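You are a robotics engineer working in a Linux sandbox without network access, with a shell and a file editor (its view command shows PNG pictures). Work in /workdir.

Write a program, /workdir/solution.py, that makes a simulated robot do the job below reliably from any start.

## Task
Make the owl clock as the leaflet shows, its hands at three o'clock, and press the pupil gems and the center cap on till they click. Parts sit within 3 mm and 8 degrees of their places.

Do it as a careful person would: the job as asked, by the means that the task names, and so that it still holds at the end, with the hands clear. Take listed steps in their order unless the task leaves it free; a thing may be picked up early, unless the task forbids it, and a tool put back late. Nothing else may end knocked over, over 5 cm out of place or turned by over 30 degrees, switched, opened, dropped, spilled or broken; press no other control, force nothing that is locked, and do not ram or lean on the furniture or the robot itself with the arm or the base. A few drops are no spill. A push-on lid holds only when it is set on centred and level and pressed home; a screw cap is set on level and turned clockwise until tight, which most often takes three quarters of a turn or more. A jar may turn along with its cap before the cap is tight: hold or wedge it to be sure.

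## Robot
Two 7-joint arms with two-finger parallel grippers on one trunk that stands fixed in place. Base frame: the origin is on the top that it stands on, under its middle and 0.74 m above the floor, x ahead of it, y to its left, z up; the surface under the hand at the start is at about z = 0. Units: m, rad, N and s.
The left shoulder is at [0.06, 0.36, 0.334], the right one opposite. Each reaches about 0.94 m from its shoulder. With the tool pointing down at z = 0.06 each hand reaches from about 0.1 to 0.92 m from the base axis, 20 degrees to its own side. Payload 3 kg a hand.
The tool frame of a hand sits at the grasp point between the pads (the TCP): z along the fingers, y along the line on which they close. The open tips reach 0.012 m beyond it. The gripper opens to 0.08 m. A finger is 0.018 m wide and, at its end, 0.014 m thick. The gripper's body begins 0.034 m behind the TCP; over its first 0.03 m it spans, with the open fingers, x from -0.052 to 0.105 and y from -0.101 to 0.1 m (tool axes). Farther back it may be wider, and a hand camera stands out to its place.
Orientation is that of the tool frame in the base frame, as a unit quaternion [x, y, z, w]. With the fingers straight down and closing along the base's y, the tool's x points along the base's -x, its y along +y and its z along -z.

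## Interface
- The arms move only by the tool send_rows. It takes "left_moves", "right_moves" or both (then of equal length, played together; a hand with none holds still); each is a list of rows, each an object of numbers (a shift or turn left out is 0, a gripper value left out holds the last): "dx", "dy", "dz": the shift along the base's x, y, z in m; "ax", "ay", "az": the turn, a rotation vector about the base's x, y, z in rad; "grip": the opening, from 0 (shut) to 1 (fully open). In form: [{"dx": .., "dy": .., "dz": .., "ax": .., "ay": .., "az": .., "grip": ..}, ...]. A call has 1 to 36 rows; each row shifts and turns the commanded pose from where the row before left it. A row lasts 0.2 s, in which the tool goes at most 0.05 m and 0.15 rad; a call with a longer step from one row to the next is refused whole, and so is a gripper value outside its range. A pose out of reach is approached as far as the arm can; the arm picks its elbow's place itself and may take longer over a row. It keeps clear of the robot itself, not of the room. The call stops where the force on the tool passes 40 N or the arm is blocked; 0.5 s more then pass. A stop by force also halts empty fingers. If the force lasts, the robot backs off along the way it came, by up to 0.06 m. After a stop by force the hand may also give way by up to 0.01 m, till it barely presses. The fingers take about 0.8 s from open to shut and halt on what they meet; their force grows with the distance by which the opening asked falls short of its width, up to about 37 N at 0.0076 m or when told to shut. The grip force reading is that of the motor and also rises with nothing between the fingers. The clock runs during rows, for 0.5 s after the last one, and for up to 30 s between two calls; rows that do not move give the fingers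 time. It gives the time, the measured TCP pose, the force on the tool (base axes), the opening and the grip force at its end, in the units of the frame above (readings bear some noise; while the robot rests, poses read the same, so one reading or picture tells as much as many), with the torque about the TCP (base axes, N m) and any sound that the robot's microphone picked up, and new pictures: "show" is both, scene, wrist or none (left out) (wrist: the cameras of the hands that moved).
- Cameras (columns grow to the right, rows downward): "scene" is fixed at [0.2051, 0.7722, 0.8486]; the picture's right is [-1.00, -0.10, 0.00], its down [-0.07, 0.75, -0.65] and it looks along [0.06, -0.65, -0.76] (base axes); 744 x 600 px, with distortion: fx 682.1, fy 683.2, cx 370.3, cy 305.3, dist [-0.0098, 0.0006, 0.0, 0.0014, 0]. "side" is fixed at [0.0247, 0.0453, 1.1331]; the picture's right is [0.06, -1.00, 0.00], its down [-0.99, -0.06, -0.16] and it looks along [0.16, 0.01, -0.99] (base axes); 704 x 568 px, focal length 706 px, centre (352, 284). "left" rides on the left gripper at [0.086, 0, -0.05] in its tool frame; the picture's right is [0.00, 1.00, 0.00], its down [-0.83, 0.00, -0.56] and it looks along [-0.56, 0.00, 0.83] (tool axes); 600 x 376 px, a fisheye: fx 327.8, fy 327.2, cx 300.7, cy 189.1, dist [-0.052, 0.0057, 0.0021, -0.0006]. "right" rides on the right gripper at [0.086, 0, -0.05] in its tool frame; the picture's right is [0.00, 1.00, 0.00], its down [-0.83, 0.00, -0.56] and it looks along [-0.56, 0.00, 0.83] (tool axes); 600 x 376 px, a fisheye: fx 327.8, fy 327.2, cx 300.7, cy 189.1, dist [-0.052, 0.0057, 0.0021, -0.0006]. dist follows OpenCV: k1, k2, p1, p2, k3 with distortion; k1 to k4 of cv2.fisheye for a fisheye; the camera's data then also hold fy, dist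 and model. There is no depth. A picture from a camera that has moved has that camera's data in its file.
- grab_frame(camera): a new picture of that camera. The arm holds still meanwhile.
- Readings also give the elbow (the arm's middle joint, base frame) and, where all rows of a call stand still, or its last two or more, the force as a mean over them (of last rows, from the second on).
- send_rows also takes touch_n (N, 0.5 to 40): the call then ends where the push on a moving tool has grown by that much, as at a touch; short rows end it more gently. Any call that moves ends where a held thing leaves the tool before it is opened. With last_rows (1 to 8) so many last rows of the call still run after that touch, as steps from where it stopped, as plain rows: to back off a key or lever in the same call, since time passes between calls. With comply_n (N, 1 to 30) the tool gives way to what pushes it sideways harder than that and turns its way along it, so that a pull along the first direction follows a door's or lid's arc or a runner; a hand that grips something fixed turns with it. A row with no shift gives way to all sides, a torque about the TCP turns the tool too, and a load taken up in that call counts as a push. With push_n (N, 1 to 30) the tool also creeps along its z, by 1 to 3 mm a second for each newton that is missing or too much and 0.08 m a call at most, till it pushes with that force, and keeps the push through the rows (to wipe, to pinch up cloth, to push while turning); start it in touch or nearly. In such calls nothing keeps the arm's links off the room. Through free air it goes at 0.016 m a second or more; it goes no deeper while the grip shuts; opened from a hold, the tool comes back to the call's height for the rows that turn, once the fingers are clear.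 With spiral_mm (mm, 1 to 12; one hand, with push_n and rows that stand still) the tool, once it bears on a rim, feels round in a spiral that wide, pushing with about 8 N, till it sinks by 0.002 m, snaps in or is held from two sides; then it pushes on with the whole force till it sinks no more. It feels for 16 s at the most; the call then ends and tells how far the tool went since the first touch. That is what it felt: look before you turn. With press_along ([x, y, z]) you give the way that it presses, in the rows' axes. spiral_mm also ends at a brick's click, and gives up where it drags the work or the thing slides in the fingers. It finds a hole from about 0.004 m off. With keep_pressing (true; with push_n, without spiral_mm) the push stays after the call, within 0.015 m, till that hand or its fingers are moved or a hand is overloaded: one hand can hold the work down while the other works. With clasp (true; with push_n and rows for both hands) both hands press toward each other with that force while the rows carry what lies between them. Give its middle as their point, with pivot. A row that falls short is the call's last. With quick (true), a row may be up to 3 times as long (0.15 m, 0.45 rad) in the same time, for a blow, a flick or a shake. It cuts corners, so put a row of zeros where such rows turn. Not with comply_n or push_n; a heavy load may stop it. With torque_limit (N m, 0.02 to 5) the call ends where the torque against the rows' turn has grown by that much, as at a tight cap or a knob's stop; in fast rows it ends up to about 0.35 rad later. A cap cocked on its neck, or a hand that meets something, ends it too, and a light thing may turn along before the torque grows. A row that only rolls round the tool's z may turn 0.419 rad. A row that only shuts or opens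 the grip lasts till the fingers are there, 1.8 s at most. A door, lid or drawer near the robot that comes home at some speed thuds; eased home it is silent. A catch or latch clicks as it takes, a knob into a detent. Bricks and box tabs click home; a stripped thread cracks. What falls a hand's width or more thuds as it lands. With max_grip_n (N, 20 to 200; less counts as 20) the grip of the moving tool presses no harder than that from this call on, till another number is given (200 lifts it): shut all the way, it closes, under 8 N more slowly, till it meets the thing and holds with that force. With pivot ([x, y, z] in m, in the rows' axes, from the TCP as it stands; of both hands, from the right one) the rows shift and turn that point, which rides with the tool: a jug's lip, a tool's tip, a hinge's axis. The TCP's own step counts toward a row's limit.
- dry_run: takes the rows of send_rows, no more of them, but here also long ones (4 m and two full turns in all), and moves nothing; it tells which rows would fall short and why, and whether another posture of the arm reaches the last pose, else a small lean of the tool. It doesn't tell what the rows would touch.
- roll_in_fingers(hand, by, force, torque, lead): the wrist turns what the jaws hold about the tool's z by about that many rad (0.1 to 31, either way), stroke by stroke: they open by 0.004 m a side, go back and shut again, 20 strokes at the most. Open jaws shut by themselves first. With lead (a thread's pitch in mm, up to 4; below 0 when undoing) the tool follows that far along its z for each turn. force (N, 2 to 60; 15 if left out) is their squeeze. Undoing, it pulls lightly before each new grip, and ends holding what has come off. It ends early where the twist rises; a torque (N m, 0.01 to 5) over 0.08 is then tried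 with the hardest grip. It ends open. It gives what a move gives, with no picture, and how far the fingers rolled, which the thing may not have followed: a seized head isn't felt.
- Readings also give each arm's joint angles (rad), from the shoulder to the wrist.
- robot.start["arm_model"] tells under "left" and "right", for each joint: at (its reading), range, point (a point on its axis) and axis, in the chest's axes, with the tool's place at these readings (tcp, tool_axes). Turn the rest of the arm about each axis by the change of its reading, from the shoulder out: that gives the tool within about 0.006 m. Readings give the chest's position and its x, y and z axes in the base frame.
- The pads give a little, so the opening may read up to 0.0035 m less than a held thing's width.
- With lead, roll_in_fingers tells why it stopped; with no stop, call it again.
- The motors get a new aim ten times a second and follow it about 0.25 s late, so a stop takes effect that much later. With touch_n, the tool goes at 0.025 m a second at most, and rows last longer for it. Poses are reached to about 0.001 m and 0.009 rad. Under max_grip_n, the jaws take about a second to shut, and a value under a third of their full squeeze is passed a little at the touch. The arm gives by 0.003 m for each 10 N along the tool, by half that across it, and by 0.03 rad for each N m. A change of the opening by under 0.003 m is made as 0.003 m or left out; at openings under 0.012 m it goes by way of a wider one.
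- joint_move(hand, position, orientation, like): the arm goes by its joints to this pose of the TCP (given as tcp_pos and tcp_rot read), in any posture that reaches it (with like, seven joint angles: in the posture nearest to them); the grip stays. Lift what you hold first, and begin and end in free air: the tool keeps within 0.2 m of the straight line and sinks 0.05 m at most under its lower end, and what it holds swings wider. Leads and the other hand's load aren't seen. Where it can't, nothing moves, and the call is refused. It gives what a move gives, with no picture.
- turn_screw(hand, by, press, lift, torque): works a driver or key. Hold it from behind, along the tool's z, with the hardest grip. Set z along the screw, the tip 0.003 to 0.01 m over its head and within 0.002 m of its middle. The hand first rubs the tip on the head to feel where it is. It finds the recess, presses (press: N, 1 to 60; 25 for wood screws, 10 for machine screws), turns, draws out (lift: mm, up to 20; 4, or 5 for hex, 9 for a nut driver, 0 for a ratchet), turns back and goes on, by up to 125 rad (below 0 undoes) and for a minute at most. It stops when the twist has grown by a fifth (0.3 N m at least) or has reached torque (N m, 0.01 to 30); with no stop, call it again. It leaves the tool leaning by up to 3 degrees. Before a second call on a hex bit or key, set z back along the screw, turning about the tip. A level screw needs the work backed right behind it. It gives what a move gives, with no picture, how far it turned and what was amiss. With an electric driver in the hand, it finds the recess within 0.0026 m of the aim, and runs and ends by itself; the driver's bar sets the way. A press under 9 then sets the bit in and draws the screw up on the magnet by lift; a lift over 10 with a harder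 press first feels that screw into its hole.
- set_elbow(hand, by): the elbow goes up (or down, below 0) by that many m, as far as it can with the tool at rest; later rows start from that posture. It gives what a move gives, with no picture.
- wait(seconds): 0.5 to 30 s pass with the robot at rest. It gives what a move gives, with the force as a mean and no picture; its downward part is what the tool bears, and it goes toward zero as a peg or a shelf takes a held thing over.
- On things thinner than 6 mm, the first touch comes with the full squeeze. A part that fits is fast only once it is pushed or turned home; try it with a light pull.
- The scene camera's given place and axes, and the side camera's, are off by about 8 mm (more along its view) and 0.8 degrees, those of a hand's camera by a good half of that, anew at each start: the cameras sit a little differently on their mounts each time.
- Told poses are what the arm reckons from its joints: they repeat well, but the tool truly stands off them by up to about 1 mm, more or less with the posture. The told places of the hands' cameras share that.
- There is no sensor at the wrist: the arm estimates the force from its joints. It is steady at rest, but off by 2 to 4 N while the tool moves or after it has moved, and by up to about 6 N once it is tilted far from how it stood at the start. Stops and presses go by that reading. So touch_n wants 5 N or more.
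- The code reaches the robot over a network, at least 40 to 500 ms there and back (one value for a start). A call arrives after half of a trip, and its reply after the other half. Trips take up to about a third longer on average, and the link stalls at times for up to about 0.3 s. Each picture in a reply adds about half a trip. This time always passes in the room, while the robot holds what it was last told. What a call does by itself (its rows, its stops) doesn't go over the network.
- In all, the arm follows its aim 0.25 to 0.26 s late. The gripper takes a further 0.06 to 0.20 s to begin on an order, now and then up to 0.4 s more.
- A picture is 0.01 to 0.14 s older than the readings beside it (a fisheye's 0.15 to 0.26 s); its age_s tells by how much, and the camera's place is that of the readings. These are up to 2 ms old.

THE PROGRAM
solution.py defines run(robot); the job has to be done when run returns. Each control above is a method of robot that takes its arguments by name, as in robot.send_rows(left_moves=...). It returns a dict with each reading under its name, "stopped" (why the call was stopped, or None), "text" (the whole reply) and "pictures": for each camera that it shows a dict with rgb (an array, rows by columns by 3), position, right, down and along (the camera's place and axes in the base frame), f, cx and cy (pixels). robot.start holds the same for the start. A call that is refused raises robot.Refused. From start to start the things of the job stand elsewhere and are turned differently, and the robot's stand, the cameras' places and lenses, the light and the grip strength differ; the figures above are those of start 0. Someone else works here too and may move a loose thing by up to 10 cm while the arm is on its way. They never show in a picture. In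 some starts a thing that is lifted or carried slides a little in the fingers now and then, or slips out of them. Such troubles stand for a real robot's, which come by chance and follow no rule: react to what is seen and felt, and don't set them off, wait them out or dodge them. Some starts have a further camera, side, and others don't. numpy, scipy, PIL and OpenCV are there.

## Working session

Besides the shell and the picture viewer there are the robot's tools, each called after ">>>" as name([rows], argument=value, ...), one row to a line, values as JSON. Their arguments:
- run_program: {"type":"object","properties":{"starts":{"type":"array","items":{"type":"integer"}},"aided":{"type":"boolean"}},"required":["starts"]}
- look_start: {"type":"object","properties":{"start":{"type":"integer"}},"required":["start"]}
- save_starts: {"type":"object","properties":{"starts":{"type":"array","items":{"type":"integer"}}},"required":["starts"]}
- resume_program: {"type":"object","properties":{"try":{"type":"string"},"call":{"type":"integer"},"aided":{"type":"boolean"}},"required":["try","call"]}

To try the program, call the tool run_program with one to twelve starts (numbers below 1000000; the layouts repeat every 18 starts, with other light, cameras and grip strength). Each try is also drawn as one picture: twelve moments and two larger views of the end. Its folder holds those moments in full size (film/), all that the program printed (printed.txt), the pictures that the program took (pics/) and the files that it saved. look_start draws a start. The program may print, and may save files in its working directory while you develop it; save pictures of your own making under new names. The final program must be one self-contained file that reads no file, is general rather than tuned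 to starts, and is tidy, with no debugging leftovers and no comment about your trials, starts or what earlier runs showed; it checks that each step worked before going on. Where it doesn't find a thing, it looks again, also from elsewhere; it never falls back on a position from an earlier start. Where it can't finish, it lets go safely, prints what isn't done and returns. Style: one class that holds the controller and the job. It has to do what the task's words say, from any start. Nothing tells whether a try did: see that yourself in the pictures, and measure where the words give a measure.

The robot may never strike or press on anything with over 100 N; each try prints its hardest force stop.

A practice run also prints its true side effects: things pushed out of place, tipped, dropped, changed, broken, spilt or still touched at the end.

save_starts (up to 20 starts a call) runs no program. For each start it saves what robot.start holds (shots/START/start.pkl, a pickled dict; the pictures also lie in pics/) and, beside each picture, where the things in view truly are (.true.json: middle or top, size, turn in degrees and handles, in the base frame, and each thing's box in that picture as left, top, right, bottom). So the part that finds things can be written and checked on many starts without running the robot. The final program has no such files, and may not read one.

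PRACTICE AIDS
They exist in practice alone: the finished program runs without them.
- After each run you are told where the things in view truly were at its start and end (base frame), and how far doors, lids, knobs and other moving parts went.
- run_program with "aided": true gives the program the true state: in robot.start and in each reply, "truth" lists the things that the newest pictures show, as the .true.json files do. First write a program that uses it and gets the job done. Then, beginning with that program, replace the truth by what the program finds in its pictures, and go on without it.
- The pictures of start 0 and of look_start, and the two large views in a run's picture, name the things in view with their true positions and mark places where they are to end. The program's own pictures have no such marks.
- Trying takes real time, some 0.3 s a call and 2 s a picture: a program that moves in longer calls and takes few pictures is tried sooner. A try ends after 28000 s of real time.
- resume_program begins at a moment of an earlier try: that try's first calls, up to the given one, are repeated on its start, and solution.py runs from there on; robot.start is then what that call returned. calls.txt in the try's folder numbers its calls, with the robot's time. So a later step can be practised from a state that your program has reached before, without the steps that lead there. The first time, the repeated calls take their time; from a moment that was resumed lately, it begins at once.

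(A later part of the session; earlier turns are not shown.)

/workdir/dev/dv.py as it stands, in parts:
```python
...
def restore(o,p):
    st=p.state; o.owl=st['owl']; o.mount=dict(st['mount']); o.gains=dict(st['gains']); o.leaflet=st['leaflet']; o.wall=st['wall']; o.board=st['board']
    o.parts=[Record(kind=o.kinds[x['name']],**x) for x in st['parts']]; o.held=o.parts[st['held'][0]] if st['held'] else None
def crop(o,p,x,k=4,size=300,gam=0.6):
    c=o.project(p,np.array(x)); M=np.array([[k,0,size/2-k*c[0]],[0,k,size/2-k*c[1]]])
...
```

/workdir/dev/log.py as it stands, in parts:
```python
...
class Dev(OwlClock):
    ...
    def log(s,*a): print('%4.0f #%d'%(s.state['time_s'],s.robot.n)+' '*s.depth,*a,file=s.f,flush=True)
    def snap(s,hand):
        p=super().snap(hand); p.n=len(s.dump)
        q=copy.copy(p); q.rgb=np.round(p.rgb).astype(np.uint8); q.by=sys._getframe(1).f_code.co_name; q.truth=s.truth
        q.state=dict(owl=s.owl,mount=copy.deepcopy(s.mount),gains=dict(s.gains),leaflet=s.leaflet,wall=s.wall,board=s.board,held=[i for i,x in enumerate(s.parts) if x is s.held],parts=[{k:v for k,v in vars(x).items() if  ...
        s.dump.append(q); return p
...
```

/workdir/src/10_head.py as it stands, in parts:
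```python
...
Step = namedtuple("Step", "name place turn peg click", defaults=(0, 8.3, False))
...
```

```bash
cd /workdir && python3 - <<'EOF'
p='dev/log.py'; s=open(p).read()
s=s.replace("{k:v for k,v in vars(x).items() if k!='kind'}","{k:(tuple(v) if isinstance(v,Step) else v) for k,v in vars(x).items() if k!='kind'}")
open(p,'w').write(s)
p='dev/dv.py'; s=open(p).read()
s=s.replace("; o.held=o.parts[st['held'][0]] if st['held'] else None","; o.held=o.parts[st['held'][0]] if st['held'] else None\n    for x in o.parts: x.step=x.step and Step(*x.step)")
open(p,'w').write(s)
EOF
cat > dev/brief.sh <<'EOF'
#!/bin/bash
# short view of a run's log
grep -E "PLAN|PICK.*False|LAY|PUT_ON|INSERT.*False|SEATED.*False|DO_STEP.*False|REFUSED|REACH|SEARCH|FORGET|FIND_OWL|DRAG|PRESS|FOLLOW|spira|heard|snap|thud|SHORT|UNFIN|Error|INSPECT.*False|blocked|left the|40 N" $1/log.txt | sed -e 's/  */ /g' | cut -c1-${2:-170}
EOF
chmod +x dev/brief.sh; dev/brief.sh runs/010_start3; echo; dev/brief.sh runs/010_start0
```

```text
 6 #4 FIND_OWL .. -> pic0
 84 #51 PLAN wing[284.4 291.9 8.3] h-137 l0 -> way(right True tot1.9 g0.5 w33 at[279. 286. 23.] z[0.0, -0.0, -1.0] yaw43)
 84 #52 REFUSED joint_move it found no way there; nothing moved
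 84 #53 REFUSED joint_move it found no way there; nothing moved
 84 #54 REFUSED joint_move it found no way there; nothing moved
 84 #54 REACH way(right True tot1.9 g0.5 w33 at[279. 286. 23.] z[0.0, -0.0, -1.0] yaw43) -> False
 84 #54 PICK wing[284.4 291.9 8.3] h-137 l0 -> False
 99 #60 PLAN wing[284.2 291.9 8.2] h-137 l0 -> way(right True tot2.7 g2.0 w33 at[279. 287. 25.] z[-0.22, -0.2, -0.96] yaw-137)
 130 #82 FOLLOW_HOLD pic21 -> True
 138 #90 PUT_ON wing -> True
 150 #100 PLAN wing[ 421.5 -328.2 8.4] h-81 l0 -> way(left True tot0.6 g0.5 w33 at[ 423. -336. 23.] z[0.0, 0.0, -1.0] yaw-81)
 191 #133 PUT_ON wing -> True
 204 #142 PLAN foot[166.4 -71.5 9. ] h69 l0 -> way(left True tot0.7 g0.0 w23 at[165. -75. 23.] z[0.0, 0.0, -1.0] yaw159)
 227 #162 FOLLOW_HOLD pic39 -> True
 235 #170 PUT_ON foot -> True
 256 #183 PLAN foot[257.2 208.4 8.5] h-136 l0 -> way(right True tot0.6 g0.5 w36 at[259. 211. 23.] z[0.0, -0.0, -1.0] yaw44)
 264 #188 PICK foot[257.2 208.4 8.5] h-136 l0 -> False
 273 #195 PLAN foot[240.4 263.7 8.8] h-118 l0 -> way(right True tot3.2 g2.0 w36 at[242. 266. 25.] z[0.14, 0.26, -0.96] yaw-118)
 306 #215 FOLLOW_HOLD pic51 -> True
 329 #222 send r False push_=12 spira=3.5 z49.4 [0. 0. 0.] [0. 0. 0.] F[1.6 1.7 4.5] w34.3
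 331 #224 PUT_ON foot -> True
 332 #226 SEATED foot[215.8 -50.6 32.4] h0 l0 -> False
 345 #236 PLAN beak[ 318.4 -170.2 8.8] h20 l0 -> way(left True tot0.6 g0.5 w23 at[ 324. -168. 23.] z[-0.0, 0.0, -1.0] yaw20)
 384 #267 PUT_ON beak -> True
 394 #276 PLAN yellow eye[ 394.5 -177.3 9. ] h34 l0 -> way(left True tot0.1 g0.0 w52 at[ 395. -177. 23.] z[-0.0, -0.0, -1.0] yaw-56)
 424 #304 PUT_ON yellow eye -> True
 434 #313 PLAN teal eye[441.3 172.6 8.8] h60 l0 -> way(left True tot0.8 g0.5 w52 at[441. 173. 23.] z[0.0, -0.0, -1.0] yaw30)
 480 #340 send l False push_=12 spira=3.5 z46.1 [0. 0. 0.] [0. 0. 0.] F[-7.2 -3.7 9.2] w49.6
 482 #342 PUT_ON teal eye -> True
 492 #351 PLAN gem[289.6 120.8 8.6] h20 l0 -> way(right True tot0.6 g0.5 w18 at[290. 121. 23.] z[-0.0, 0.0, -1.0] yaw65)
 544 #381 send r False push_=12 spira=3.5 z58.7 [0. 0. 0.] [0. 0. 0.] F[ 5.6 -5.8 7.5] w17.8
 544 #382 REPLY send_rows snap
 550 #384 PUT_ON gem -> True
 560 #393 PLAN gem[309. 179.4 8.6] h173 l0 -> way(right True tot0.6 g0.5 w18 at[309. 179. 23.] z[0.0, -0.0, -1.0] yaw53)
 588 #420 REPLY send_rows snap
 593 #422 PUT_ON gem -> True
 605 #431 PLAN hour hand[ 212.4 -137.2 8.3] h-18 l0 -> way(left True tot0.6 g0.5 w18 at[ 212. -137. 23.] z[-0.0, -0.0, -1.0] yaw-18)
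 646 #463 PUT_ON hour hand -> True
 659 #474 PLAN minute hand[ 240.7 -326.2 8.4] h77 l0 -> way(left True tot2.3 g2.0 w18 at[ 241. -326. 25.] z[-0.2, -0.22, -0.96] yaw-133)
 688 #498 FOLLOW_HOLD pic116 -> True
 694 #503 PUT_ON minute hand -> True
 705 #512 PLAN cap[ 374.5 -234.1 8.5] h6 l0 -> way(left True tot0.6 g0.5 w16 at[ 374. -234. 23.] z[0.0, 0.0, -1.0] yaw-54)
 730 #538 REPLY send_rows snap
 734 #540 PUT_ON cap -> True
 735 #542 SEATED cap[293.8 -21.4 52.8] h41 l0 -> False
 744 #548 SEATED yellow eye[404.2 4.3 33.5] h-4 l0 -> False
 744 #548 SEATED minute hand[292.8 -21.5 43.6] h-4 l0 -> False
 744 #548 SEATED cap[292.8 -21.5 52.6] h-4 l0 -> False
 744 #548 SEATED gem[404.2 4.3 42.5] h-4 l0 -> False
 744 #548 SEATED wing[312.3 52.7 33.4] h-6 l0 -> False
 750 #551 SEATED cap[292.7 -21.6 52.5] h-4 l0 -> False
 756 #554 SEATED cap[292.9 -21.4 52.8] h-4 l0 -> False
 767 #560 SEATED cap[292.7 -21.5 52.2] h-4 l0 -> False
 767 #560 UNFINISHED -> ..

 8 #4 FIND_OWL .. -> pic0
 39 #19 FIND_OWL .. -> pic5
 137 #66 PLAN wing[363.9 420.2 5.3] h-167 l19 TILTED -> way(left False tot4.6 g3.5 w33 at[362. 424. 22.] z[0.2, -0.16, -0.97] yaw-163)
 177 #89 REFUSED joint_move it found no way there; nothing moved
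 181 #91 REFUSED joint_move it found no way there; nothing moved
 181 #92 REFUSED joint_move it found no way there; nothing moved
 181 #92 REACH way(left tot0.5 g0.4 w0 at[ 314. -179. 30.] z[-0.15, 0.0, -0.99] yaw0) -> False
 181 #93 REFUSED joint_move it found no way there; nothing moved
 199 #102 LAY wing -> None
 209 #109 PLAN wing[ 313.4 -178.9 8.9] h-25 l0 -> way(left True tot0.1 g0.0 w33 at[ 321. -182. 23.] z[-0.0, -0.0, -1.0] yaw-25)
 250 #137 PUT_ON wing -> True
 265 #147 PLAN wing[ 457.4 -218.9 8.8] h75 l0 -> way(left True tot0.1 g0.0 w33 at[ 460. -211. 23.] z[0.0, -0.0, -1.0] yaw-105)
 305 #175 PUT_ON wing -> True
 329 #186 PLAN foot[130.8 121.8 -0.3] h-116 l0 -> way(right True tot3.3 g0.6 w23 at[136. 123. 14.] z[-0.0, -0.0, -1.0] yaw154)
 373 #213 send r False push_=12 spira=3.5 z48.2 [0. 0. 0.] [0. 0. 0.] F[-1.5 0.7 1.4] w22.2
 376 #215 PUT_ON foot -> True
 394 #225 PLAN foot[120.4 -19.8 -0.2] h178 l0 -> way(right True tot3.2 g1.5 w36 at[124. -20. 16.] z[-0.3, 0.01, -0.96] yaw178)
 427 #245 REFUSED joint_move it found no way there; nothing moved
 448 #257 send r False push_=12 spira=3.5 z50.1 [0. 0. 0.] [0. 0. 0.] F[-1.3 -0.4 2.5] w34.5
 450 #259 PUT_ON foot -> True
 465 #269 PLAN beak[319.9 -69.3 8.6] h20 l0 -> way(right False tot1.0 g1.0 w24 at[323. -70. 23.] z[0.0, -0.0, -1.0] yaw51)
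 501 #293 LAY beak -> None
 511 #300 PLAN beak[312.5 -95.5 8.7] h-8 l0 -> way(right True tot0.2 g0.0 w24 at[318. -96. 23.] z[-0.0, -0.0, -1.0] yaw-8)
 552 #328 PUT_ON beak -> True
 565 #337 PLAN yellow eye[408.2 -58.2 9. ] h132 l0 -> way(right True tot0.1 g0.0 w52 at[408. -58. 23.] z[0.0, 0.0, -1.0] yaw117)
 607 #364 send r False push_=12 spira=3.5 z48.4 [0. 0. 0.] [0. 0. 0.] F[-0.6 -0.2 1.6] w49.7
 609 #366 PUT_ON yellow eye -> True
 623 #375 PLAN teal eye[428.1 293.9 8.9] h120 l0 -> way(right True tot0.1 g0.0 w52 at[428. 294. 23.] z[-0.0, 0.0, -1.0] yaw15)
 678 #402 send r False push_=12 spira=3.5 z46.2 [0. 0. 0.] [0. 0. 0.] F[-5.1 4.1 6.5] w50.8
 682 #404 PUT_ON teal eye -> True
 696 #413 PLAN gem[310.2 226. 8.7] h152 l0 -> way(right True tot0.1 g0.0 w18 at[310. 226. 23.] z[-0.0, 0.0, -1.0] yaw77)
 732 #440 REPLY send_rows stopped in row 10 (right hand): it sank and bears again, or is held from two sides; the co snap
 736 #440 send r False push_=12 spira=3.5 z58.5 [0. 0. 0.] [0. 0. 0.] F[-1. 1. 1.3] w17.2
 738 #442 PUT_ON gem -> True
 754 #453 PLAN gem[289.1 263.1 8.6] h129 l0 -> way(right True tot0.2 g0.0 w18 at[289. 263. 23.] z[-0.0, 0.0, -1.0] yaw-141)
 793 #476 FOLLOW_HOLD pic111 -> True
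 798 #480 REPLY send_rows stopped in row 10 (right hand): it sank and bears again, or is held from two sides; the co snap
 801 #480 send r False push_=12 spira=3.5 z57.3 [0. 0. 0.] [0. 0. 0.] F[0.2 1.2 2.3] w17.2
 803 #482 PUT_ON gem -> True
 816 #491 PLAN hour hand[198.4 -60.1 8.6] h83 l0 -> way(left True tot0.1 g0.0 w18 at[198. -60. 23.] z[0.0, 0.0, -1.0] yaw113)
 855 #513 FOLLOW_HOLD pic119 -> True
 868 #521 PUT_ON hour hand -> True
 869 #523 SEATED hour hand[338.6 45.1 34.6] h-89 l0 -> False
 877 #527 SEATED hour hand[338.6 45.1 34.6] h-89 l0 -> False
 888 #533 FORGET hour hand[338.6 45.1 34.6] h-89 l0 -> None
 888 #533 INSPECT hour hand[338.6 45.1 34.6] h-89 l0 -> False
 985 #584 SEARCH hour hand -> None
 985 #584 DO_STEP hour hand -> False
 990 #587 SEATED gem[446.3 81.1 42.7] h1 l0 -> False
 990 #587 SEATED wing[350.3 120.5 33.5] h-1 l0 -> False
 996 #590 UNFINISHED -> ..
```

```bash
cd /workdir && sed -n '/^ 434 #313/,/^ 552 /p' runs/010_start3/log.txt | sed -e 's/  */ /g' | cut -c1-150
```

```text
 434 #313 RECOGNISE -> fit s0.96 True
 434 #313 fit keep_track owl [74] s0.70 n143 [ 0.1 -0.4 0.2] [ 0. 0.1 -0.1]
 434 #313 INSPECT teal eye[441.3 172.6 8.8] h60 l0 -> True
 434 #313 PLAN teal eye[441.3 172.6 8.8] h60 l0 -> way(left True tot0.8 g0.5 w52 at[441. 173. 23.] z[0.0, -0.0, -1.0] yaw30)
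 438 #315 send l True grip z114.8 [ 0.2 0.5 -0.2] [0.2 0.1 0.2] F[-0.7 -0.6 -1. ] w61.7
 440 #318 fit pick teal [75] s0.94 n132 [-0.2 -0. -0.1] [ 0. -0. -0.]
 442 #319 send l True touch=12 z48.3 [-0.4 0.1 -0.1] [0.2 0.1 0. ] F[0.6 0.1 2. ] w61.7
 443 #321 fit pick teal [75, 76] s0.93 n266 [-0.1 0.1 -0.2] [ 0. -0. -0.]
 445 #322 send l True touch=12 z23.5 [-0.4 0. -0. ] [0.1 0. 0. ] F[ 0.3 -0.2 1.3] w61.7
 446 #324 fit pick teal [75, 76, 77] s0.91 n396 [ 0. 0. -0.2] [ 0. -0. -0.]
 446 #324 fit pick teal [77] s0.88 n130 [ 0.1 0. -0. ] [ 0. -0.1 -0. ]
 448 #325 send l True grip z23.5 [-0.4 0. -0. ] [0.2 0.1 0. ] F[ 0.3 -0.1 1.1] w50.3
 449 #327 fit pick teal [78] s0.89 n131 [0.1 0.2 0. ] [ 0. -0.1 0. ]
 449 #327 fit pick teal [78] s0.89 n130 [-0. 0. -0.1] [ 0. -0.1 -0. ]
 452 #329 PICK teal eye[441.5 172.8 9. ] h60 l0 -> True
 456 #333 fit follow_hold teal [79] s0.82 n120 [-0.4 -0.2 -0. ] [-0.1 0.1 0. ]
 456 #333 fit insert owl [79] s0.98 n255 [-0.5 0.1 -0.1] [ 0.1 -0.1 0.2]
 458 #336 fit follow_hold teal [80] s0.82 n119 [-0.6 -0.1 -0.1] [-0.1 0.1 0. ]
 458 #336 fit insert owl [79, 80] s0.97 n480 [ 0.1 -0. -0.1] [ 0.1 -0. -0. ]
 459 #337 send l True touch=12 z72.9 [ 0.1 -0.3 0.1] [ 0.1 -0.1 0.1] F[-2.1 -0.6 0.2] w50.3
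 460 #338 send l True touch=12 z67.6 [ 0.2 -0.2 -0.2] [ 0.1 -0.1 0.1] F[-1.3 0.4 -1. ] w50.3
 460 #339 REPLY send_rows stopped in row 4 (left hand): the force on the tool changed by as much as was asked; the c 
 462 #339 send l False touch=10 z63.8 [ 0.1 -0. 17.2] [ 0.1 -0.1 0.1] F[-0.8 0.3 -0.6] w50.3
 480 #340 send l False push_=12 spira=3.5 z46.1 [0. 0. 0.] [0. 0. 0.] F[-7.2 -3.7 9.2] w49.6
 480 #340 INSERT teal eye -> True
 481 #341 send l True grip z46.2 [-0.1 -0.3 0.1] [ 0. 0. -0.1] F[-0.1 -0.3 0.2] w61.5
 482 #342 send l False z91.6 [ 1.8 3.6 -3.5] [-0. -0.1 0.9] F[ 0. 0.4 -1.5] w61.5
 482 #342 PUT_ON teal eye -> True
 483 #344 fit seated owl [81] s0.94 n283 [2.2 1.6 0. ] [-0. -0.1 -1.6]
 483 #344 fit seated teal [81] s0.92 n131 [0.3 0. 0.2] [0. 0.1 0. ]
 483 #344 SEATED teal eye[399. -60.5 31.6] h-4 l0 -> True
 483 #344 DO_STEP teal eye -> True
 492 #351 RECOGNISE -> fit s1.00 True
 492 #351 INSPECT gem[289.6 120.8 8.6] h20 l0 -> True
 492 #351 PLAN gem[289.6 120.8 8.6] h20 l0 -> way(right True tot0.6 g0.5 w18 at[290. 121. 23.] z[-0.0, 0.0, -1.0] yaw65)
 503 #356 send r True grip z114.9 [ 0.3 0.2 -0.1] [-0. -0.2 -0.1] F[ 0.6 -1.1 -1.4] w28.3
 505 #359 fit pick dark [84] s1.00 n66 [1.1 0.2 0.1] [0. 0. 0.]
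 508 #360 send r True touch=12 z48.0 [ 0.4 -0.2 -0.2] [-0. -0.2 -0.1] F[ 1.7 -1. 0.1] w28.3
 509 #362 fit pick dark [84, 85] s0.98 n141 [ 0. 0. -0.1] [0. 0. 0.]
 510 #363 send r True touch=12 z23.1 [-0.1 0.5 -0.3] [-0. -0.2 -0.1] F[ 0.9 -0.9 0.7] w28.3
 512 #365 fit pick dark [84, 85, 86] s0.97 n225 [-0. 0.1 -0.1] [0. 0. 0.]
 512 #365 fit pick dark [86] s0.96 n85 [-0.1 0.1 -0. ] [ 0. 0. -0.]
 513 #366 send r True grip z23.2 [-0.2 0.4 -0.2] [-0. -0.2 -0.1] F[ 0.8 -0.9 0.8] w17.9
 514 #368 fit pick dark [87] s0.96 n49 [-0.1 0.9 -0. ] [0. 0. 0.]
 514 #368 fit pick dark [87] s0.98 n51 [ 0.4 0. -0.3] [0. 0.8 0. ]
 517 #370 PICK gem[288.8 120. 8.7] h20 l0 -> True
 521 #374 fit follow_hold dark [88] s1.00 n50 [-0. -0.2 0.2] [-0. 0.9 0. ]
 521 #374 fit insert owl [88] s0.99 n266 [-0.7 0.3 -0.3] [-0. -0. -0.1]
 523 #377 fit follow_hold dark [89] s0.96 n49 [-0.1 -0.2 0. ] [-0. 0.5 -0. ]
 523 #377 fit insert owl [88, 89] s0.98 n512 [-0. -0.1 -0.3] [-0. -0.1 0. ]
 524 #378 send r True touch=12 z72.9 [0.3 0.4 0.3] [0.1 0.1 0. ] F[ 1.1 0.4 -0.5] w17.8
 525 #379 send r True touch=12 z67.2 [ 0.1 0. -0.4] [0.1 0.1 0. ] F[ 1.4 -0.3 -1.2] w17.8
 525 #380 REPLY send_rows stopped in row 4 (right hand): the force on the tool changed by as much as was asked; the 
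 526 #380 send r False touch=10 z63.6 [-0.1 0.2 8.2] [0.1 0.1 0. ] F[ 0.9 -0.7 -2.2] w17.8
 544 #381 send r False push_=12 spira=3.5 z58.7 [0. 0. 0.] [0. 0. 0.] F[ 5.6 -5.8 7.5] w17.8
 544 #382 REPLY send_rows snap
 546 #382 send r False push_=28 z54.9 [0. 0. 0.] [0. 0. 0.] F[ 2.4 -10.5 26.5] w17.6
 546 #382 INSERT gem -> True
 548 #383 send r True grip z55.0 [ 0.1 -0.4 0.1] [ 0.1 -0. 0. ] F[ 0.2 -0.7 -0.4] w29.5
 550 #384 send r False z92.7 [ -3.8 1.4 -11.2] [0. 0.3 0.5] F[ 0.8 -1.1 -1.9] w29.5
 550 #384 PUT_ON gem -> True
 551 #386 fit seated owl [90] s0.99 n262 [ 0.4 0.6 -0.2] [-0.1 -0.1 -0.8]
 551 #386 fit seated dark [90] s0.96 n69 [-0.1 -0.1 -0.1] [-0. 0.1 -0. ]
 551 #386 SEATED gem[402.8 6.4 40.4] h-49 l0 -> True
 551 #386 DO_STEP gem -> True
 560 #393 RECOGNISE -> fit s1.00 True
 560 #393 INSPECT gem[309. 179.4 8.6] h173 l0 -> True
 560 #393 PLAN gem[309. 179.4 8.6] h173 l0 -> way(right True tot0.6 g0.5 w18 at[309. 179. 23.] z[0.0, -0.0, -1.0] yaw53)
 563 #395 send r True grip z114.9 [-0.6 0.6 -0.1] [ 0.2 -0.1 -0.2] F[ 1.3 0.8 -1.3] w29.5
 565 #398 fit pick dark [93] s1.00 n65 [ 0.2 -0. 0.1] [-0. 0. -0.]
 567 #399 send r True touch=12 z48.0 [-0.1 0. -0.3] [ 0. 0. -0.1] F[0.5 1.1 0.2] w29.5
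 568 #401 fit pick dark [93, 94] s0.99 n143 [-0. -0. 0.1] [ 0. 0. -0.]
 570 #402 send r True touch=12 z23.2 [ 0.2 -0.2 -0. ] [ 0. 0. -0.1] F[ 1.2 -0.5 -0.1] w29.5
 571 #404 fit pick dark [93, 94, 95] s1.00 n232 [-0. 0.1 0.2] [-0. 0. -0.]
 571 #404 fit pick dark [95] s1.00 n89 [0. 0.2 0. ] [-0. 0. -0.]
 573 #405 send r True grip z23.4 [ 0.2 -0.3 0.2] [ 0. 0. -0.1] F[ 1.3 -0.5 0. ] w17.6
 574 #407 fit pick dark [96] s1.00 n51 [ 0.1 0.4 -0. ] [0. 0. 0.]
 574 #407 fit pick dark [96] s1.00 n51 [ 0.3 -0. -0.2] [0. 0.6 0. ]
 577 #409 PICK gem[308.8 179.4 8.5] h173 l0 -> True
 582 #413 fit follow_hold dark [97] s0.90 n46 [ 0.4 -0.2 0.2] [-0. -0.1 0. ]
 582 #413 fit insert owl [97] s0.99 n318 [-0.1 -0.1 -0.3] [-0.1 -0. 0. ]
 584 #416 fit follow_hold dark [98] s0.90 n46 [-0. -0.2 0.3] [-0. 0.3 -0. ]
 584 #416 fit insert owl [97, 98] s0.98 n664 [ 0.1 0.1 -0.3] [-0. -0. -0.]
 585 #417 send r True touch=12 z73.0 [-0.1 0.5 0. ] [-0.1 0. 0.1] F[ 1.2 0. -0.2] w17.6
 586 #418 send r True touch=12 z67.6 [ 0.3 -0.7 -0.4] [-0.1 0. 0.1] F[1.3 0. 0.4] w17.6
 586 #419 REPLY send_rows stopped in row 4 (right hand): the force on the tool changed by as much as was asked; the 
 588 #419 send r False touch=10 z59.1 [ 0.1 -0. 3.3] [-0.1 0. 0.1] F[1.2 0.7 2.4] w17.6
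 588 #420 REPLY send_rows snap
 590 #420 send r False push_=28 z57.9 [0. 0. 0.] [0. 0. 0.] F[-6.1 -5.8 26.7] w17.6
 590 #420 INSERT gem -> True
 592 #421 send r True grip z57.9 [-0.1 -0.3 0. ] [-0. 0.2 -0. ] F[ 0.9 0.4 -0.4] w28.6
 593 #422 send r False z96.6 [ -0.2 -0.7 -10.3] [-0. 0.2 -0. ] F[ 1.6 -0.5 -1.6] w28.6
 593 #422 PUT_ON gem -> True
 594 #424 fit seated owl [99] s0.98 n339 [ 0.4 -0.4 -0.2] [-0. -0. -0.2]
 594 #424 fit seated dark [99] s0.78 n56 [ 0. 0. -0.3] [-0. 0.1 -0. ]
 594 #424 SEATED gem[398.7 -62.4 43. ] h131 l0 -> True
 594 #424 DO_STEP gem -> True
 605 #431 RECOGNISE -> fit s0.98 True
 605 #431 fit keep_track owl [101] s1.00 n208 [ 0.3 0. -0.6] [0. 0. 0.]
 605 #431 INSPECT hour hand[ 212.4 -137.2 8.3] h-18 l0 -> True
 605 #431 PLAN hour hand[ 212.4 -137.2 8.3] h-18 l0 -> way(left True tot0.6 g0.5 w18 at[ 212. -137. 23.] z[-0.0, -0.0, -1.0] yaw-18)
 618 #437 send l True grip z114.8 [ 0.1 0.4 -0.2] [-0.2 0. 0.1] F[-0.7 0. -0.1] w27.4
 620 #440 fit pick red [102] s0.99 n108 [-0.7 0.1 0. ] [ 0. -0. -0.]
 623 #441 send l True touch=12 z47.8 [-0.1 0. -0.5] [-0.2 0. 0. ] F[-1. -0.1 1. ] w27.4
 624 #443 fit pick red [102, 103] s0.99 n230 [-0.2 0. 0.1] [ 0. -0.1 -0. ]
 626 #444 send l True touch=12 z23.2 [-0.3 0.3 0. ] [-0.1 0.1 0. ] F[ 0.1 -0.1 0.5] w27.4
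 627 #446 fit pick red [102, 103, 104] s0.98 n355 [-0.1 0. 0.1] [ 0. -0.1 -0.1]
 627 #446 fit pick red [104] s0.97 n124 [-0.3 0.1 -0. ] [ 0. -0.2 -0.1]
 628 #447 send l True grip z23.4 [-0.3 0.2 0.2] [-0.2 0.1 0. ] F[ 0.1 -0.1 0.6] w16.9
 629 #449 fit pick red [105] s1.00 n84 [-0. -0.3 0. ] [ 0.1 -0. -0.1]
 629 #449 fit pick red [105] s1.00 n85 [ 0.5 0. -0.6] [0.1 0. 0.1]
 632 #451 PICK hour hand[ 213.3 -137.3 8.3] h-18 l0 -> True
 636 #455 fit follow_hold red [106] s0.95 n79 [-0.1 -0.1 -0.7] [-0.2 0.2 0. ]
 636 #455 fit insert owl [106] s0.99 n485 [0.3 0.1 0.2] [0. 0. 0.1]
 639 #458 fit follow_hold red [107] s0.87 n73 [-0.8 0. 0. ] [-0. 0. 0.]
 639 #458 fit insert owl [106, 107] s0.99 n932 [0. 0. 0.1] [0. 0. 0.]
 640 #459 send l True touch=12 z83.9 [ 0.2 0.2 -0.4] [-0.2 0.2 -0.2] F[-0.3 -1.3 0.7] w16.9
 641 #460 send l True touch=12 z79.0 [ 0.1 0.1 -0.3] [-0.2 0.2 -0.2] F[-0.7 -1.1 -0.1] w16.9
 644 #461 send l True touch=10 z49.2 [ 0.5 -0.2 0.6] [-0.2 0.2 -0.1] F[-1.2 0.9 4.3] w16.9
 644 #461 INSERT hour hand -> True
 645 #462 send l True grip z48.1 [ 0.4 -0.1 -0.5] [-0.2 0.2 -0.2] F[-0.8 -0.2 0.5] w27.9
 646 #463 PUT_ON hour hand -> True
 647 #465 fit seated owl [108] s0.99 n423 [ 0.1 -0.1 0.1] [0.1 0. 0. ]
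 647 #465 fit seated red [108] s0.75 n85 [ 0.2 -0.3 -0.2] [-0.2 0.6 -0.3]
 647 #465 SEATED hour hand[293.9 -21.4 34.1] h-94 l0 -> True
 647 #465 DO_STEP hour hand -> True
 659 #474 RECOGNISE -> fit s0.96 True
 659 #474 INSPECT minute hand[ 240.7 -326.2 8.4] h77 l0 -> True
 659 #474 PLAN minute hand[ 240.7 -326.2 8.4] h77 l0 -> way(left True tot2.3 g2.0 w18 at[ 241. -326. 25.] z[-0.2, -0.22, -0.96] yaw-133)
 666 #476 send l True grip z115.5 [-0.4 0.3 0.5] [-0.1 0. 0. ] F[ 0.5 3.1 -0.9] w27.9
 668 #479 fit pick blue [111] s0.90 n155 [-0.5 -0.2 0.6] [-0. 0. -0.1]
 670 #480 send l True touch=12 z50.1 [-0.2 -0.1 0. ] [-0.1 0. -0. ] F[-0.2 1.5 1. ] w27.9
 671 #482 fit pick blue [111, 112] s0.83 n309 [-0.2 0.1 0.4] [ 0. 0.1 -0.2]
 673 #483 send l True touch=12 z25.2 [0.6 0.1 0. ] [-0.2 0. -0.1] F[-0.4 1.1 0.7] w27.9
 674 #485 fit pick blue [111, 112, 113] s0.67 n389 [-0.1 -0.1 0.3] [ 0.1 0.1 -0.1]
 674 #485 fit pick blue [113] s0.36 n74 [-0.6 -0.1 0.2] [-0. -0.3 -0.3]
 676 #486 send l True grip z25.2 [0.6 0.2 0. ] [-0.2 0. -0.1] F[-0.5 1.1 0.8] w16.0
 677 #488 fit pick blue [114] s0.43 n73 [-1.5 0. 0.5] [-0.4 -0.3 0. ]
 677 #488 fit pick blue [114] s0.45 n75 [-0.1 0. 0.3] [-0.1 -0.1 -0.2]
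 679 #490 PICK minute hand[ 239.9 -326.8 8.2] h78 l0 -> True
 686 #495 fit follow_hold blue [115] s0.77 n131 [ 1.4 0.3 -1. ] [ 0.6 -0.2 0.6]
 686 #495 fit insert owl [115] s0.98 n327 [-0.2 -0.2 -0.1] [ 0.1 -0.1 -0.1]
 688 #498 fit follow_hold blue [116] s0.83 n143 [ 1.8 0.2 -0.7] [0.6 0.1 0.7]
 688 #498 FOLLOW_HOLD pic116 -> True
 688 #498 fit insert owl [115, 116] s0.98 n633 [-0. 0.1 -0.1] [ 0.1 -0.1 -0. ]
 689 #499 send l True touch=12 z85.4 [-0.4 0.3 -0.3] [ 0.1 -0.3 -0.1] F[0.7 0.1 0.1] w16.0
 690 #500 send l True touch=12 z81.1 [-0.2 -0.4 0.4] [ 0.1 -0.3 -0.1] F[ 0.4 -0.1 -0.5] w16.0
 692 #501 send l True touch=10 z60.0 [ 0.9 -0.2 1. ] [ 0.1 -0.3 -0.1] F[-0.2 0.8 3.8] w16.0
 692 #501 INSERT minute hand -> True
 693 #502 send l True grip z58.9 [-0.1 -0.5 -0.1] [ 0.1 -0.3 -0.1] F[0.5 0.2 1.2] w27.0
 694 #503 PUT_ON minute hand -> True
 695 #505 fit seated owl [117] s0.98 n317 [ 0.2 -0.1 -0.1] [ 0.1 -0.1 0. ]
 695 #505 fit seated blue [117] s0.78 n145 [-0.3 -0. -0.3] [ 0. -0.9 3.9]
 695 #505 SEATED minute hand[294.4 -21.5 43.1] h-4 l0 -> True
 695 #505 DO_STEP minute hand -> True
 705 #512 RECOGNISE -> fit s0.82 True
 705 #512 INSPECT cap[ 374.5 -234.1 8.5] h6 l0 -> True
 705 #512 PLAN cap[ 374.5 -234.1 8.5] h6 l0 -> way(left True tot0.6 g0.5 w16 at[ 374. -234. 23.] z[0.0, 0.0, -1.0] yaw-54)
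 708 #514 send l True grip z115.0 [ 0.5 0.4 -0. ] [ 0. 0.1 -0.1] F[-0.4 0. 0.5] w27.0
 710 #517 fit pick gold [120] s0.87 n55 [-0.1 0.1 0.1] [0. 0. 0.]
 712 #518 send l True touch=12 z48.4 [0.4 0.3 0.2] [ 0.1 0.2 -0.1] F[-1. 1.1 0.9] w27.0
 714 #520 fit pick gold [120, 121] s0.87 n123 [0. 0.1 0. ] [0. 0. 0.]
 716 #521 send l True touch=12 z23.3 [ 0.2 -0.4 -0. ] [ 0. 0.1 -0.1] F[ 0.1 -0.5 1.5] w27.0
 716 #523 fit pick gold [120, 121, 122] s0.90 n209 [-0.2 -0. 0.1] [ 0. 0. -0.]
 716 #523 fit pick gold [122] s0.90 n82 [-0.2 -0. -0. ] [-0. 0. -0.]
 718 #524 send l True grip z23.3 [ 0.1 -0.3 -0. ] [ 0. 0.1 -0.1] F[ 0.1 -0.6 1.5] w14.8
 719 #526 fit pick gold [123] s1.00 n43 [-0.3 -0.5 -0. ] [-0. 0. -0.]
 719 #526 fit pick gold [123] s1.00 n43 [-0.3 0. 0.3] [-0. 0.2 0. ]
 721 #528 PICK cap[ 374.7 -234.2 8.3] h6 l0 -> True
 726 #532 fit follow_hold gold [124] s0.77 n34 [-0.8 -0.1 1.2] [-0. 0.9 0. ]
 726 #532 fit insert owl [124] s0.95 n314 [ 0.1 -0.2 -0.2] [-0.1 -0. 0. ]
 728 #535 fit follow_hold gold [125] s0.69 n31 [-0.9 0. 1. ] [0. 0.7 0. ]
 728 #535 fit insert owl [124, 125] s0.94 n624 [-0.1 0.2 -0.1] [-0.1 -0. 0. ]
 729 #536 send l True touch=12 z84.1 [-0.2 -0.3 0.2] [-0.2 -0.2 -0.1] F[0.4 0.5 0.1] w14.8
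 730 #537 send l True touch=12 z78.6 [-0.3 -0.1 -0.3] [-0.1 -0.1 -0.1] F[0.3 0.6 0.6] w14.8
 730 #538 REPLY send_rows snap
 732 #538 send l True touch=10 z67.8 [ 0.1 -0.1 1.6] [-0. -0.1 -0.3] F[-0.1 2.9 5.2] w14.8
 732 #538 INSERT cap -> True
 733 #539 send l True grip z67.7 [ 0. -0.1 1.5] [-0. -0.1 -0.3] F[0.7 0.6 0.3] w25.8
 734 #540 PUT_ON cap -> True
 735 #542 fit seated owl [126] s0.92 n330 [-0.6 0. -0.1] [-0.1 -0. -0.1]
 735 #542 fit seated gold [126] s0.35 n24 [ 0. -0.1 0.1] [-0. 0. -0.]
 735 #542 SEATED cap[293.8 -21.4 52.8] h41 l0 -> False
 741 #545 fit seated owl [127] s0.99 n368 [-0.1 0.2 -0.1] [ 0.1 -0. 0. ]
 741 #545 fit seated gold [127] s0.60 n32 [-0. -0. 0.1] [ 0. -0. -0.]
 741 #545 SEATED cap[293.8 -21.4 52.8] h41 l0 -> True
 741 #545 DO_STEP cap -> True
 744 #548 fit seated owl [128] s1.00 n323 [-0. -0.3 -0.2] [-0.1 -0.1 -0. ]
 744 #548 fit seated purple [128] s0.90 n137 [-0.2 0. -1.1] [-0.6 0.2 -0.2]
 744 #548 SEATED wing[301.1 -97.8 33.5] h-2 l0 -> True
 744 #548 fit seated owl [128] s1.00 n321 [ 0. -0. -0.2] [-0.1 -0.1 -0. ]
 744 #548 fit seated pink [128] s0.83 n101 [-0.2 -0.2 -0.3] [0.4 0.1 1.3]
 744 #548 SEATED foot[222.1 13.9 33.3] h-4 l0 -> True
 744 #548 fit seated owl [128] s1.00 n322 [ 0. -0. -0.2] [-0.1 -0.1 0. ]
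 744 #548 fit seated orange [128] s0.97 n118 [0.1 0.2 1.2] [ 0. -0.4 -0. ]
 744 #548 SEATED beak[365.1 -26.9 33.5] h-4 l0 -> True
 744 #548 fit seated owl [128] s1.00 n323 [-0. -0. -0.2] [-0.1 -0.1 0. ]
 744 #548 fit seated yellow [128] s0.00 n0 [0. 0. 0.] [0. 0. 0.]
 744 #548 SEATED yellow eye[404.2 4.3 33.5] h-4 l0 -> False
 744 #548 fit seated owl [128] s1.00 n322 [-0. 0. -0.2] [-0.1 -0.1 0. ]
 744 #548 fit seated teal [128] s1.00 n105 [-0.1 -0.2 -0.2] [ 0. -0.1 -0. ]
 744 #548 SEATED teal eye[399.1 -63.5 33.6] h-4 l0 -> True
 744 #548 fit seated owl [128] s1.00 n323 [ 0. -0. -0.2] [-0.1 -0.1 -0. ]
 744 #548 fit seated red [128] s0.94 n32 [-0. -0. -0.5] [ 0. -0. 3.7]
 744 #548 SEATED hour hand[292.8 -21.5 34.6] h-94 l0 -> True
 744 #548 fit seated owl [128] s1.00 n322 [-0. 0. -0.2] [-0.1 -0.1 -0. ]
 744 #548 fit seated blue [128] s0.89 n73 [-0.2 -0.2 2.3] [ 0.3 -0. 4.3]
 744 #548 SEATED minute hand[292.8 -21.5 43.6] h-4 l0 -> False
 744 #548 fit seated owl [128] s1.00 n322 [ 0. -0. -0.2] [-0.1 -0.1 0. ]
 744 #548 fit seated gold [128] s0.44 n23 [-0.3 0. -0.5] [-0. 0. -0.]
 744 #548 SEATED cap[292.8 -21.5 52.6] h-4 l0 -> False
 744 #548 fit seated owl [128] s1.00 n323 [-0. 0. -0.2] [-0.1 -0.1 -0. ]
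 744 #548 fit seated dark [128] s0.00 n0 [0. 0. 0.] [0. 0. 0.]
 744 #548 SEATED gem[404.2 4.3 42.5] h-4 l0 -> False
 744 #548 fit seated owl [128] s1.00 n322 [ 0. 0. -0.2] [-0.1 -0.1 -0. ]
 744 #548 fit seated dark [128] s1.00 n55 [-0.1 0.1 0.5] [ 0. 0. -0.]
 744 #548 SEATED gem[399.1 -63.5 42.6] h-4 l0 -> True
 744 #548 fit seated owl [128] s1.00 n323 [-0. -0. -0.2] [-0.1 -0.1 0. ]
 744 #548 fit seated purple [128] s0.00 n0 [0. 0. 0.] [0. 0. 0.]
 744 #548 SEATED wing[312.3 52.7 33.4] h-6 l0 -> False
 744 #548 fit seated owl [128] s1.00 n323 [ 0. -0. -0.2] [-0.1 -0.1 -0. ]
 744 #548 fit seated pink [128] s0.82 n99 [-0. -0.2 -0.4] [-0.5 0.2 0.4]
 744 #548 SEATED foot[217.6 -46. 33.4] h-4 l0 -> True
 750 #551 fit seated owl [129] s0.99 n312 [-0.1 -0.1 -0.3] [-0. -0. -0.]
 750 #551 fit seated yellow [129] s1.00 n101 [ 0.2 0.2 -0.1] [-0. 0.1 0. ]
 750 #551 SEATED yellow eye[404. 4.1 33.3] h-4 l0 -> True
 750 #551 fit seated owl [129] s0.98 n315 [-0. 0. -0.3] [-0. -0. 0.]
 750 #551 fit seated blue [129] s0.88 n70 [-0.1 -0.1 0.7] [-0.1 -0. 4.4]
 750 #551 SEATED minute hand[292.7 -21.6 43.5] h-4 l0 -> True
 750 #551 fit seated owl [129] s0.98 n315 [ 0. -0. -0.3] [-0. -0. -0.]
 750 #551 fit seated gold [129] s0.38 n20 [-0.1 -0. -0. ] [0. 0. 0.]
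 750 #551 SEATED cap[292.7 -21.6 52.5] h-4 l0 -> False
 750 #551 fit seated owl [129] s0.99 n313 [ 0. -0. -0.4] [-0.1 -0.1 0. ]
 750 #551 fit seated dark [129] s1.00 n53 [-0.1 0. 0.2] [-0. 0. 0.]
 750 #551 SEATED gem[404. 4.1 42.3] h-4 l0 -> True
 750 #551 fit seated owl [129] s0.99 n317 [-0. 0. -0.3] [-0.1 -0. -0. ]
 750 #551 fit seated purple [129] s0.90 n74 [-0.3 -0.1 0.2] [0.2 0. 0.4]
 750 #551 SEATED wing[312.2 52.6 33.2] h-6 l0 -> True
 756 #554 fit seated owl [130] s1.00 n314 [0.2 0.2 0. ] [ 0. -0.1 -0. ]
 756 #554 fit seated gold [130] s0.43 n20 [-0. -0. 0.2] [ 0. -0. 0.]
 756 #554 SEATED cap[292.9 -21.4 52.8] h-4 l0 -> False
 767 #560 fit seated owl [131] s0.99 n384 [-0.2 -0.1 -0.6] [-0. 0. -0.]
 767 #560 fit seated gold [131] s0.40 n18 [-0.1 0.1 0. ] [-0. -0. -0.]
 767 #560 SEATED cap[292.7 -21.5 52.2] h-4 l0 -> False
 767 #560 UNFINISHED -> ..
```

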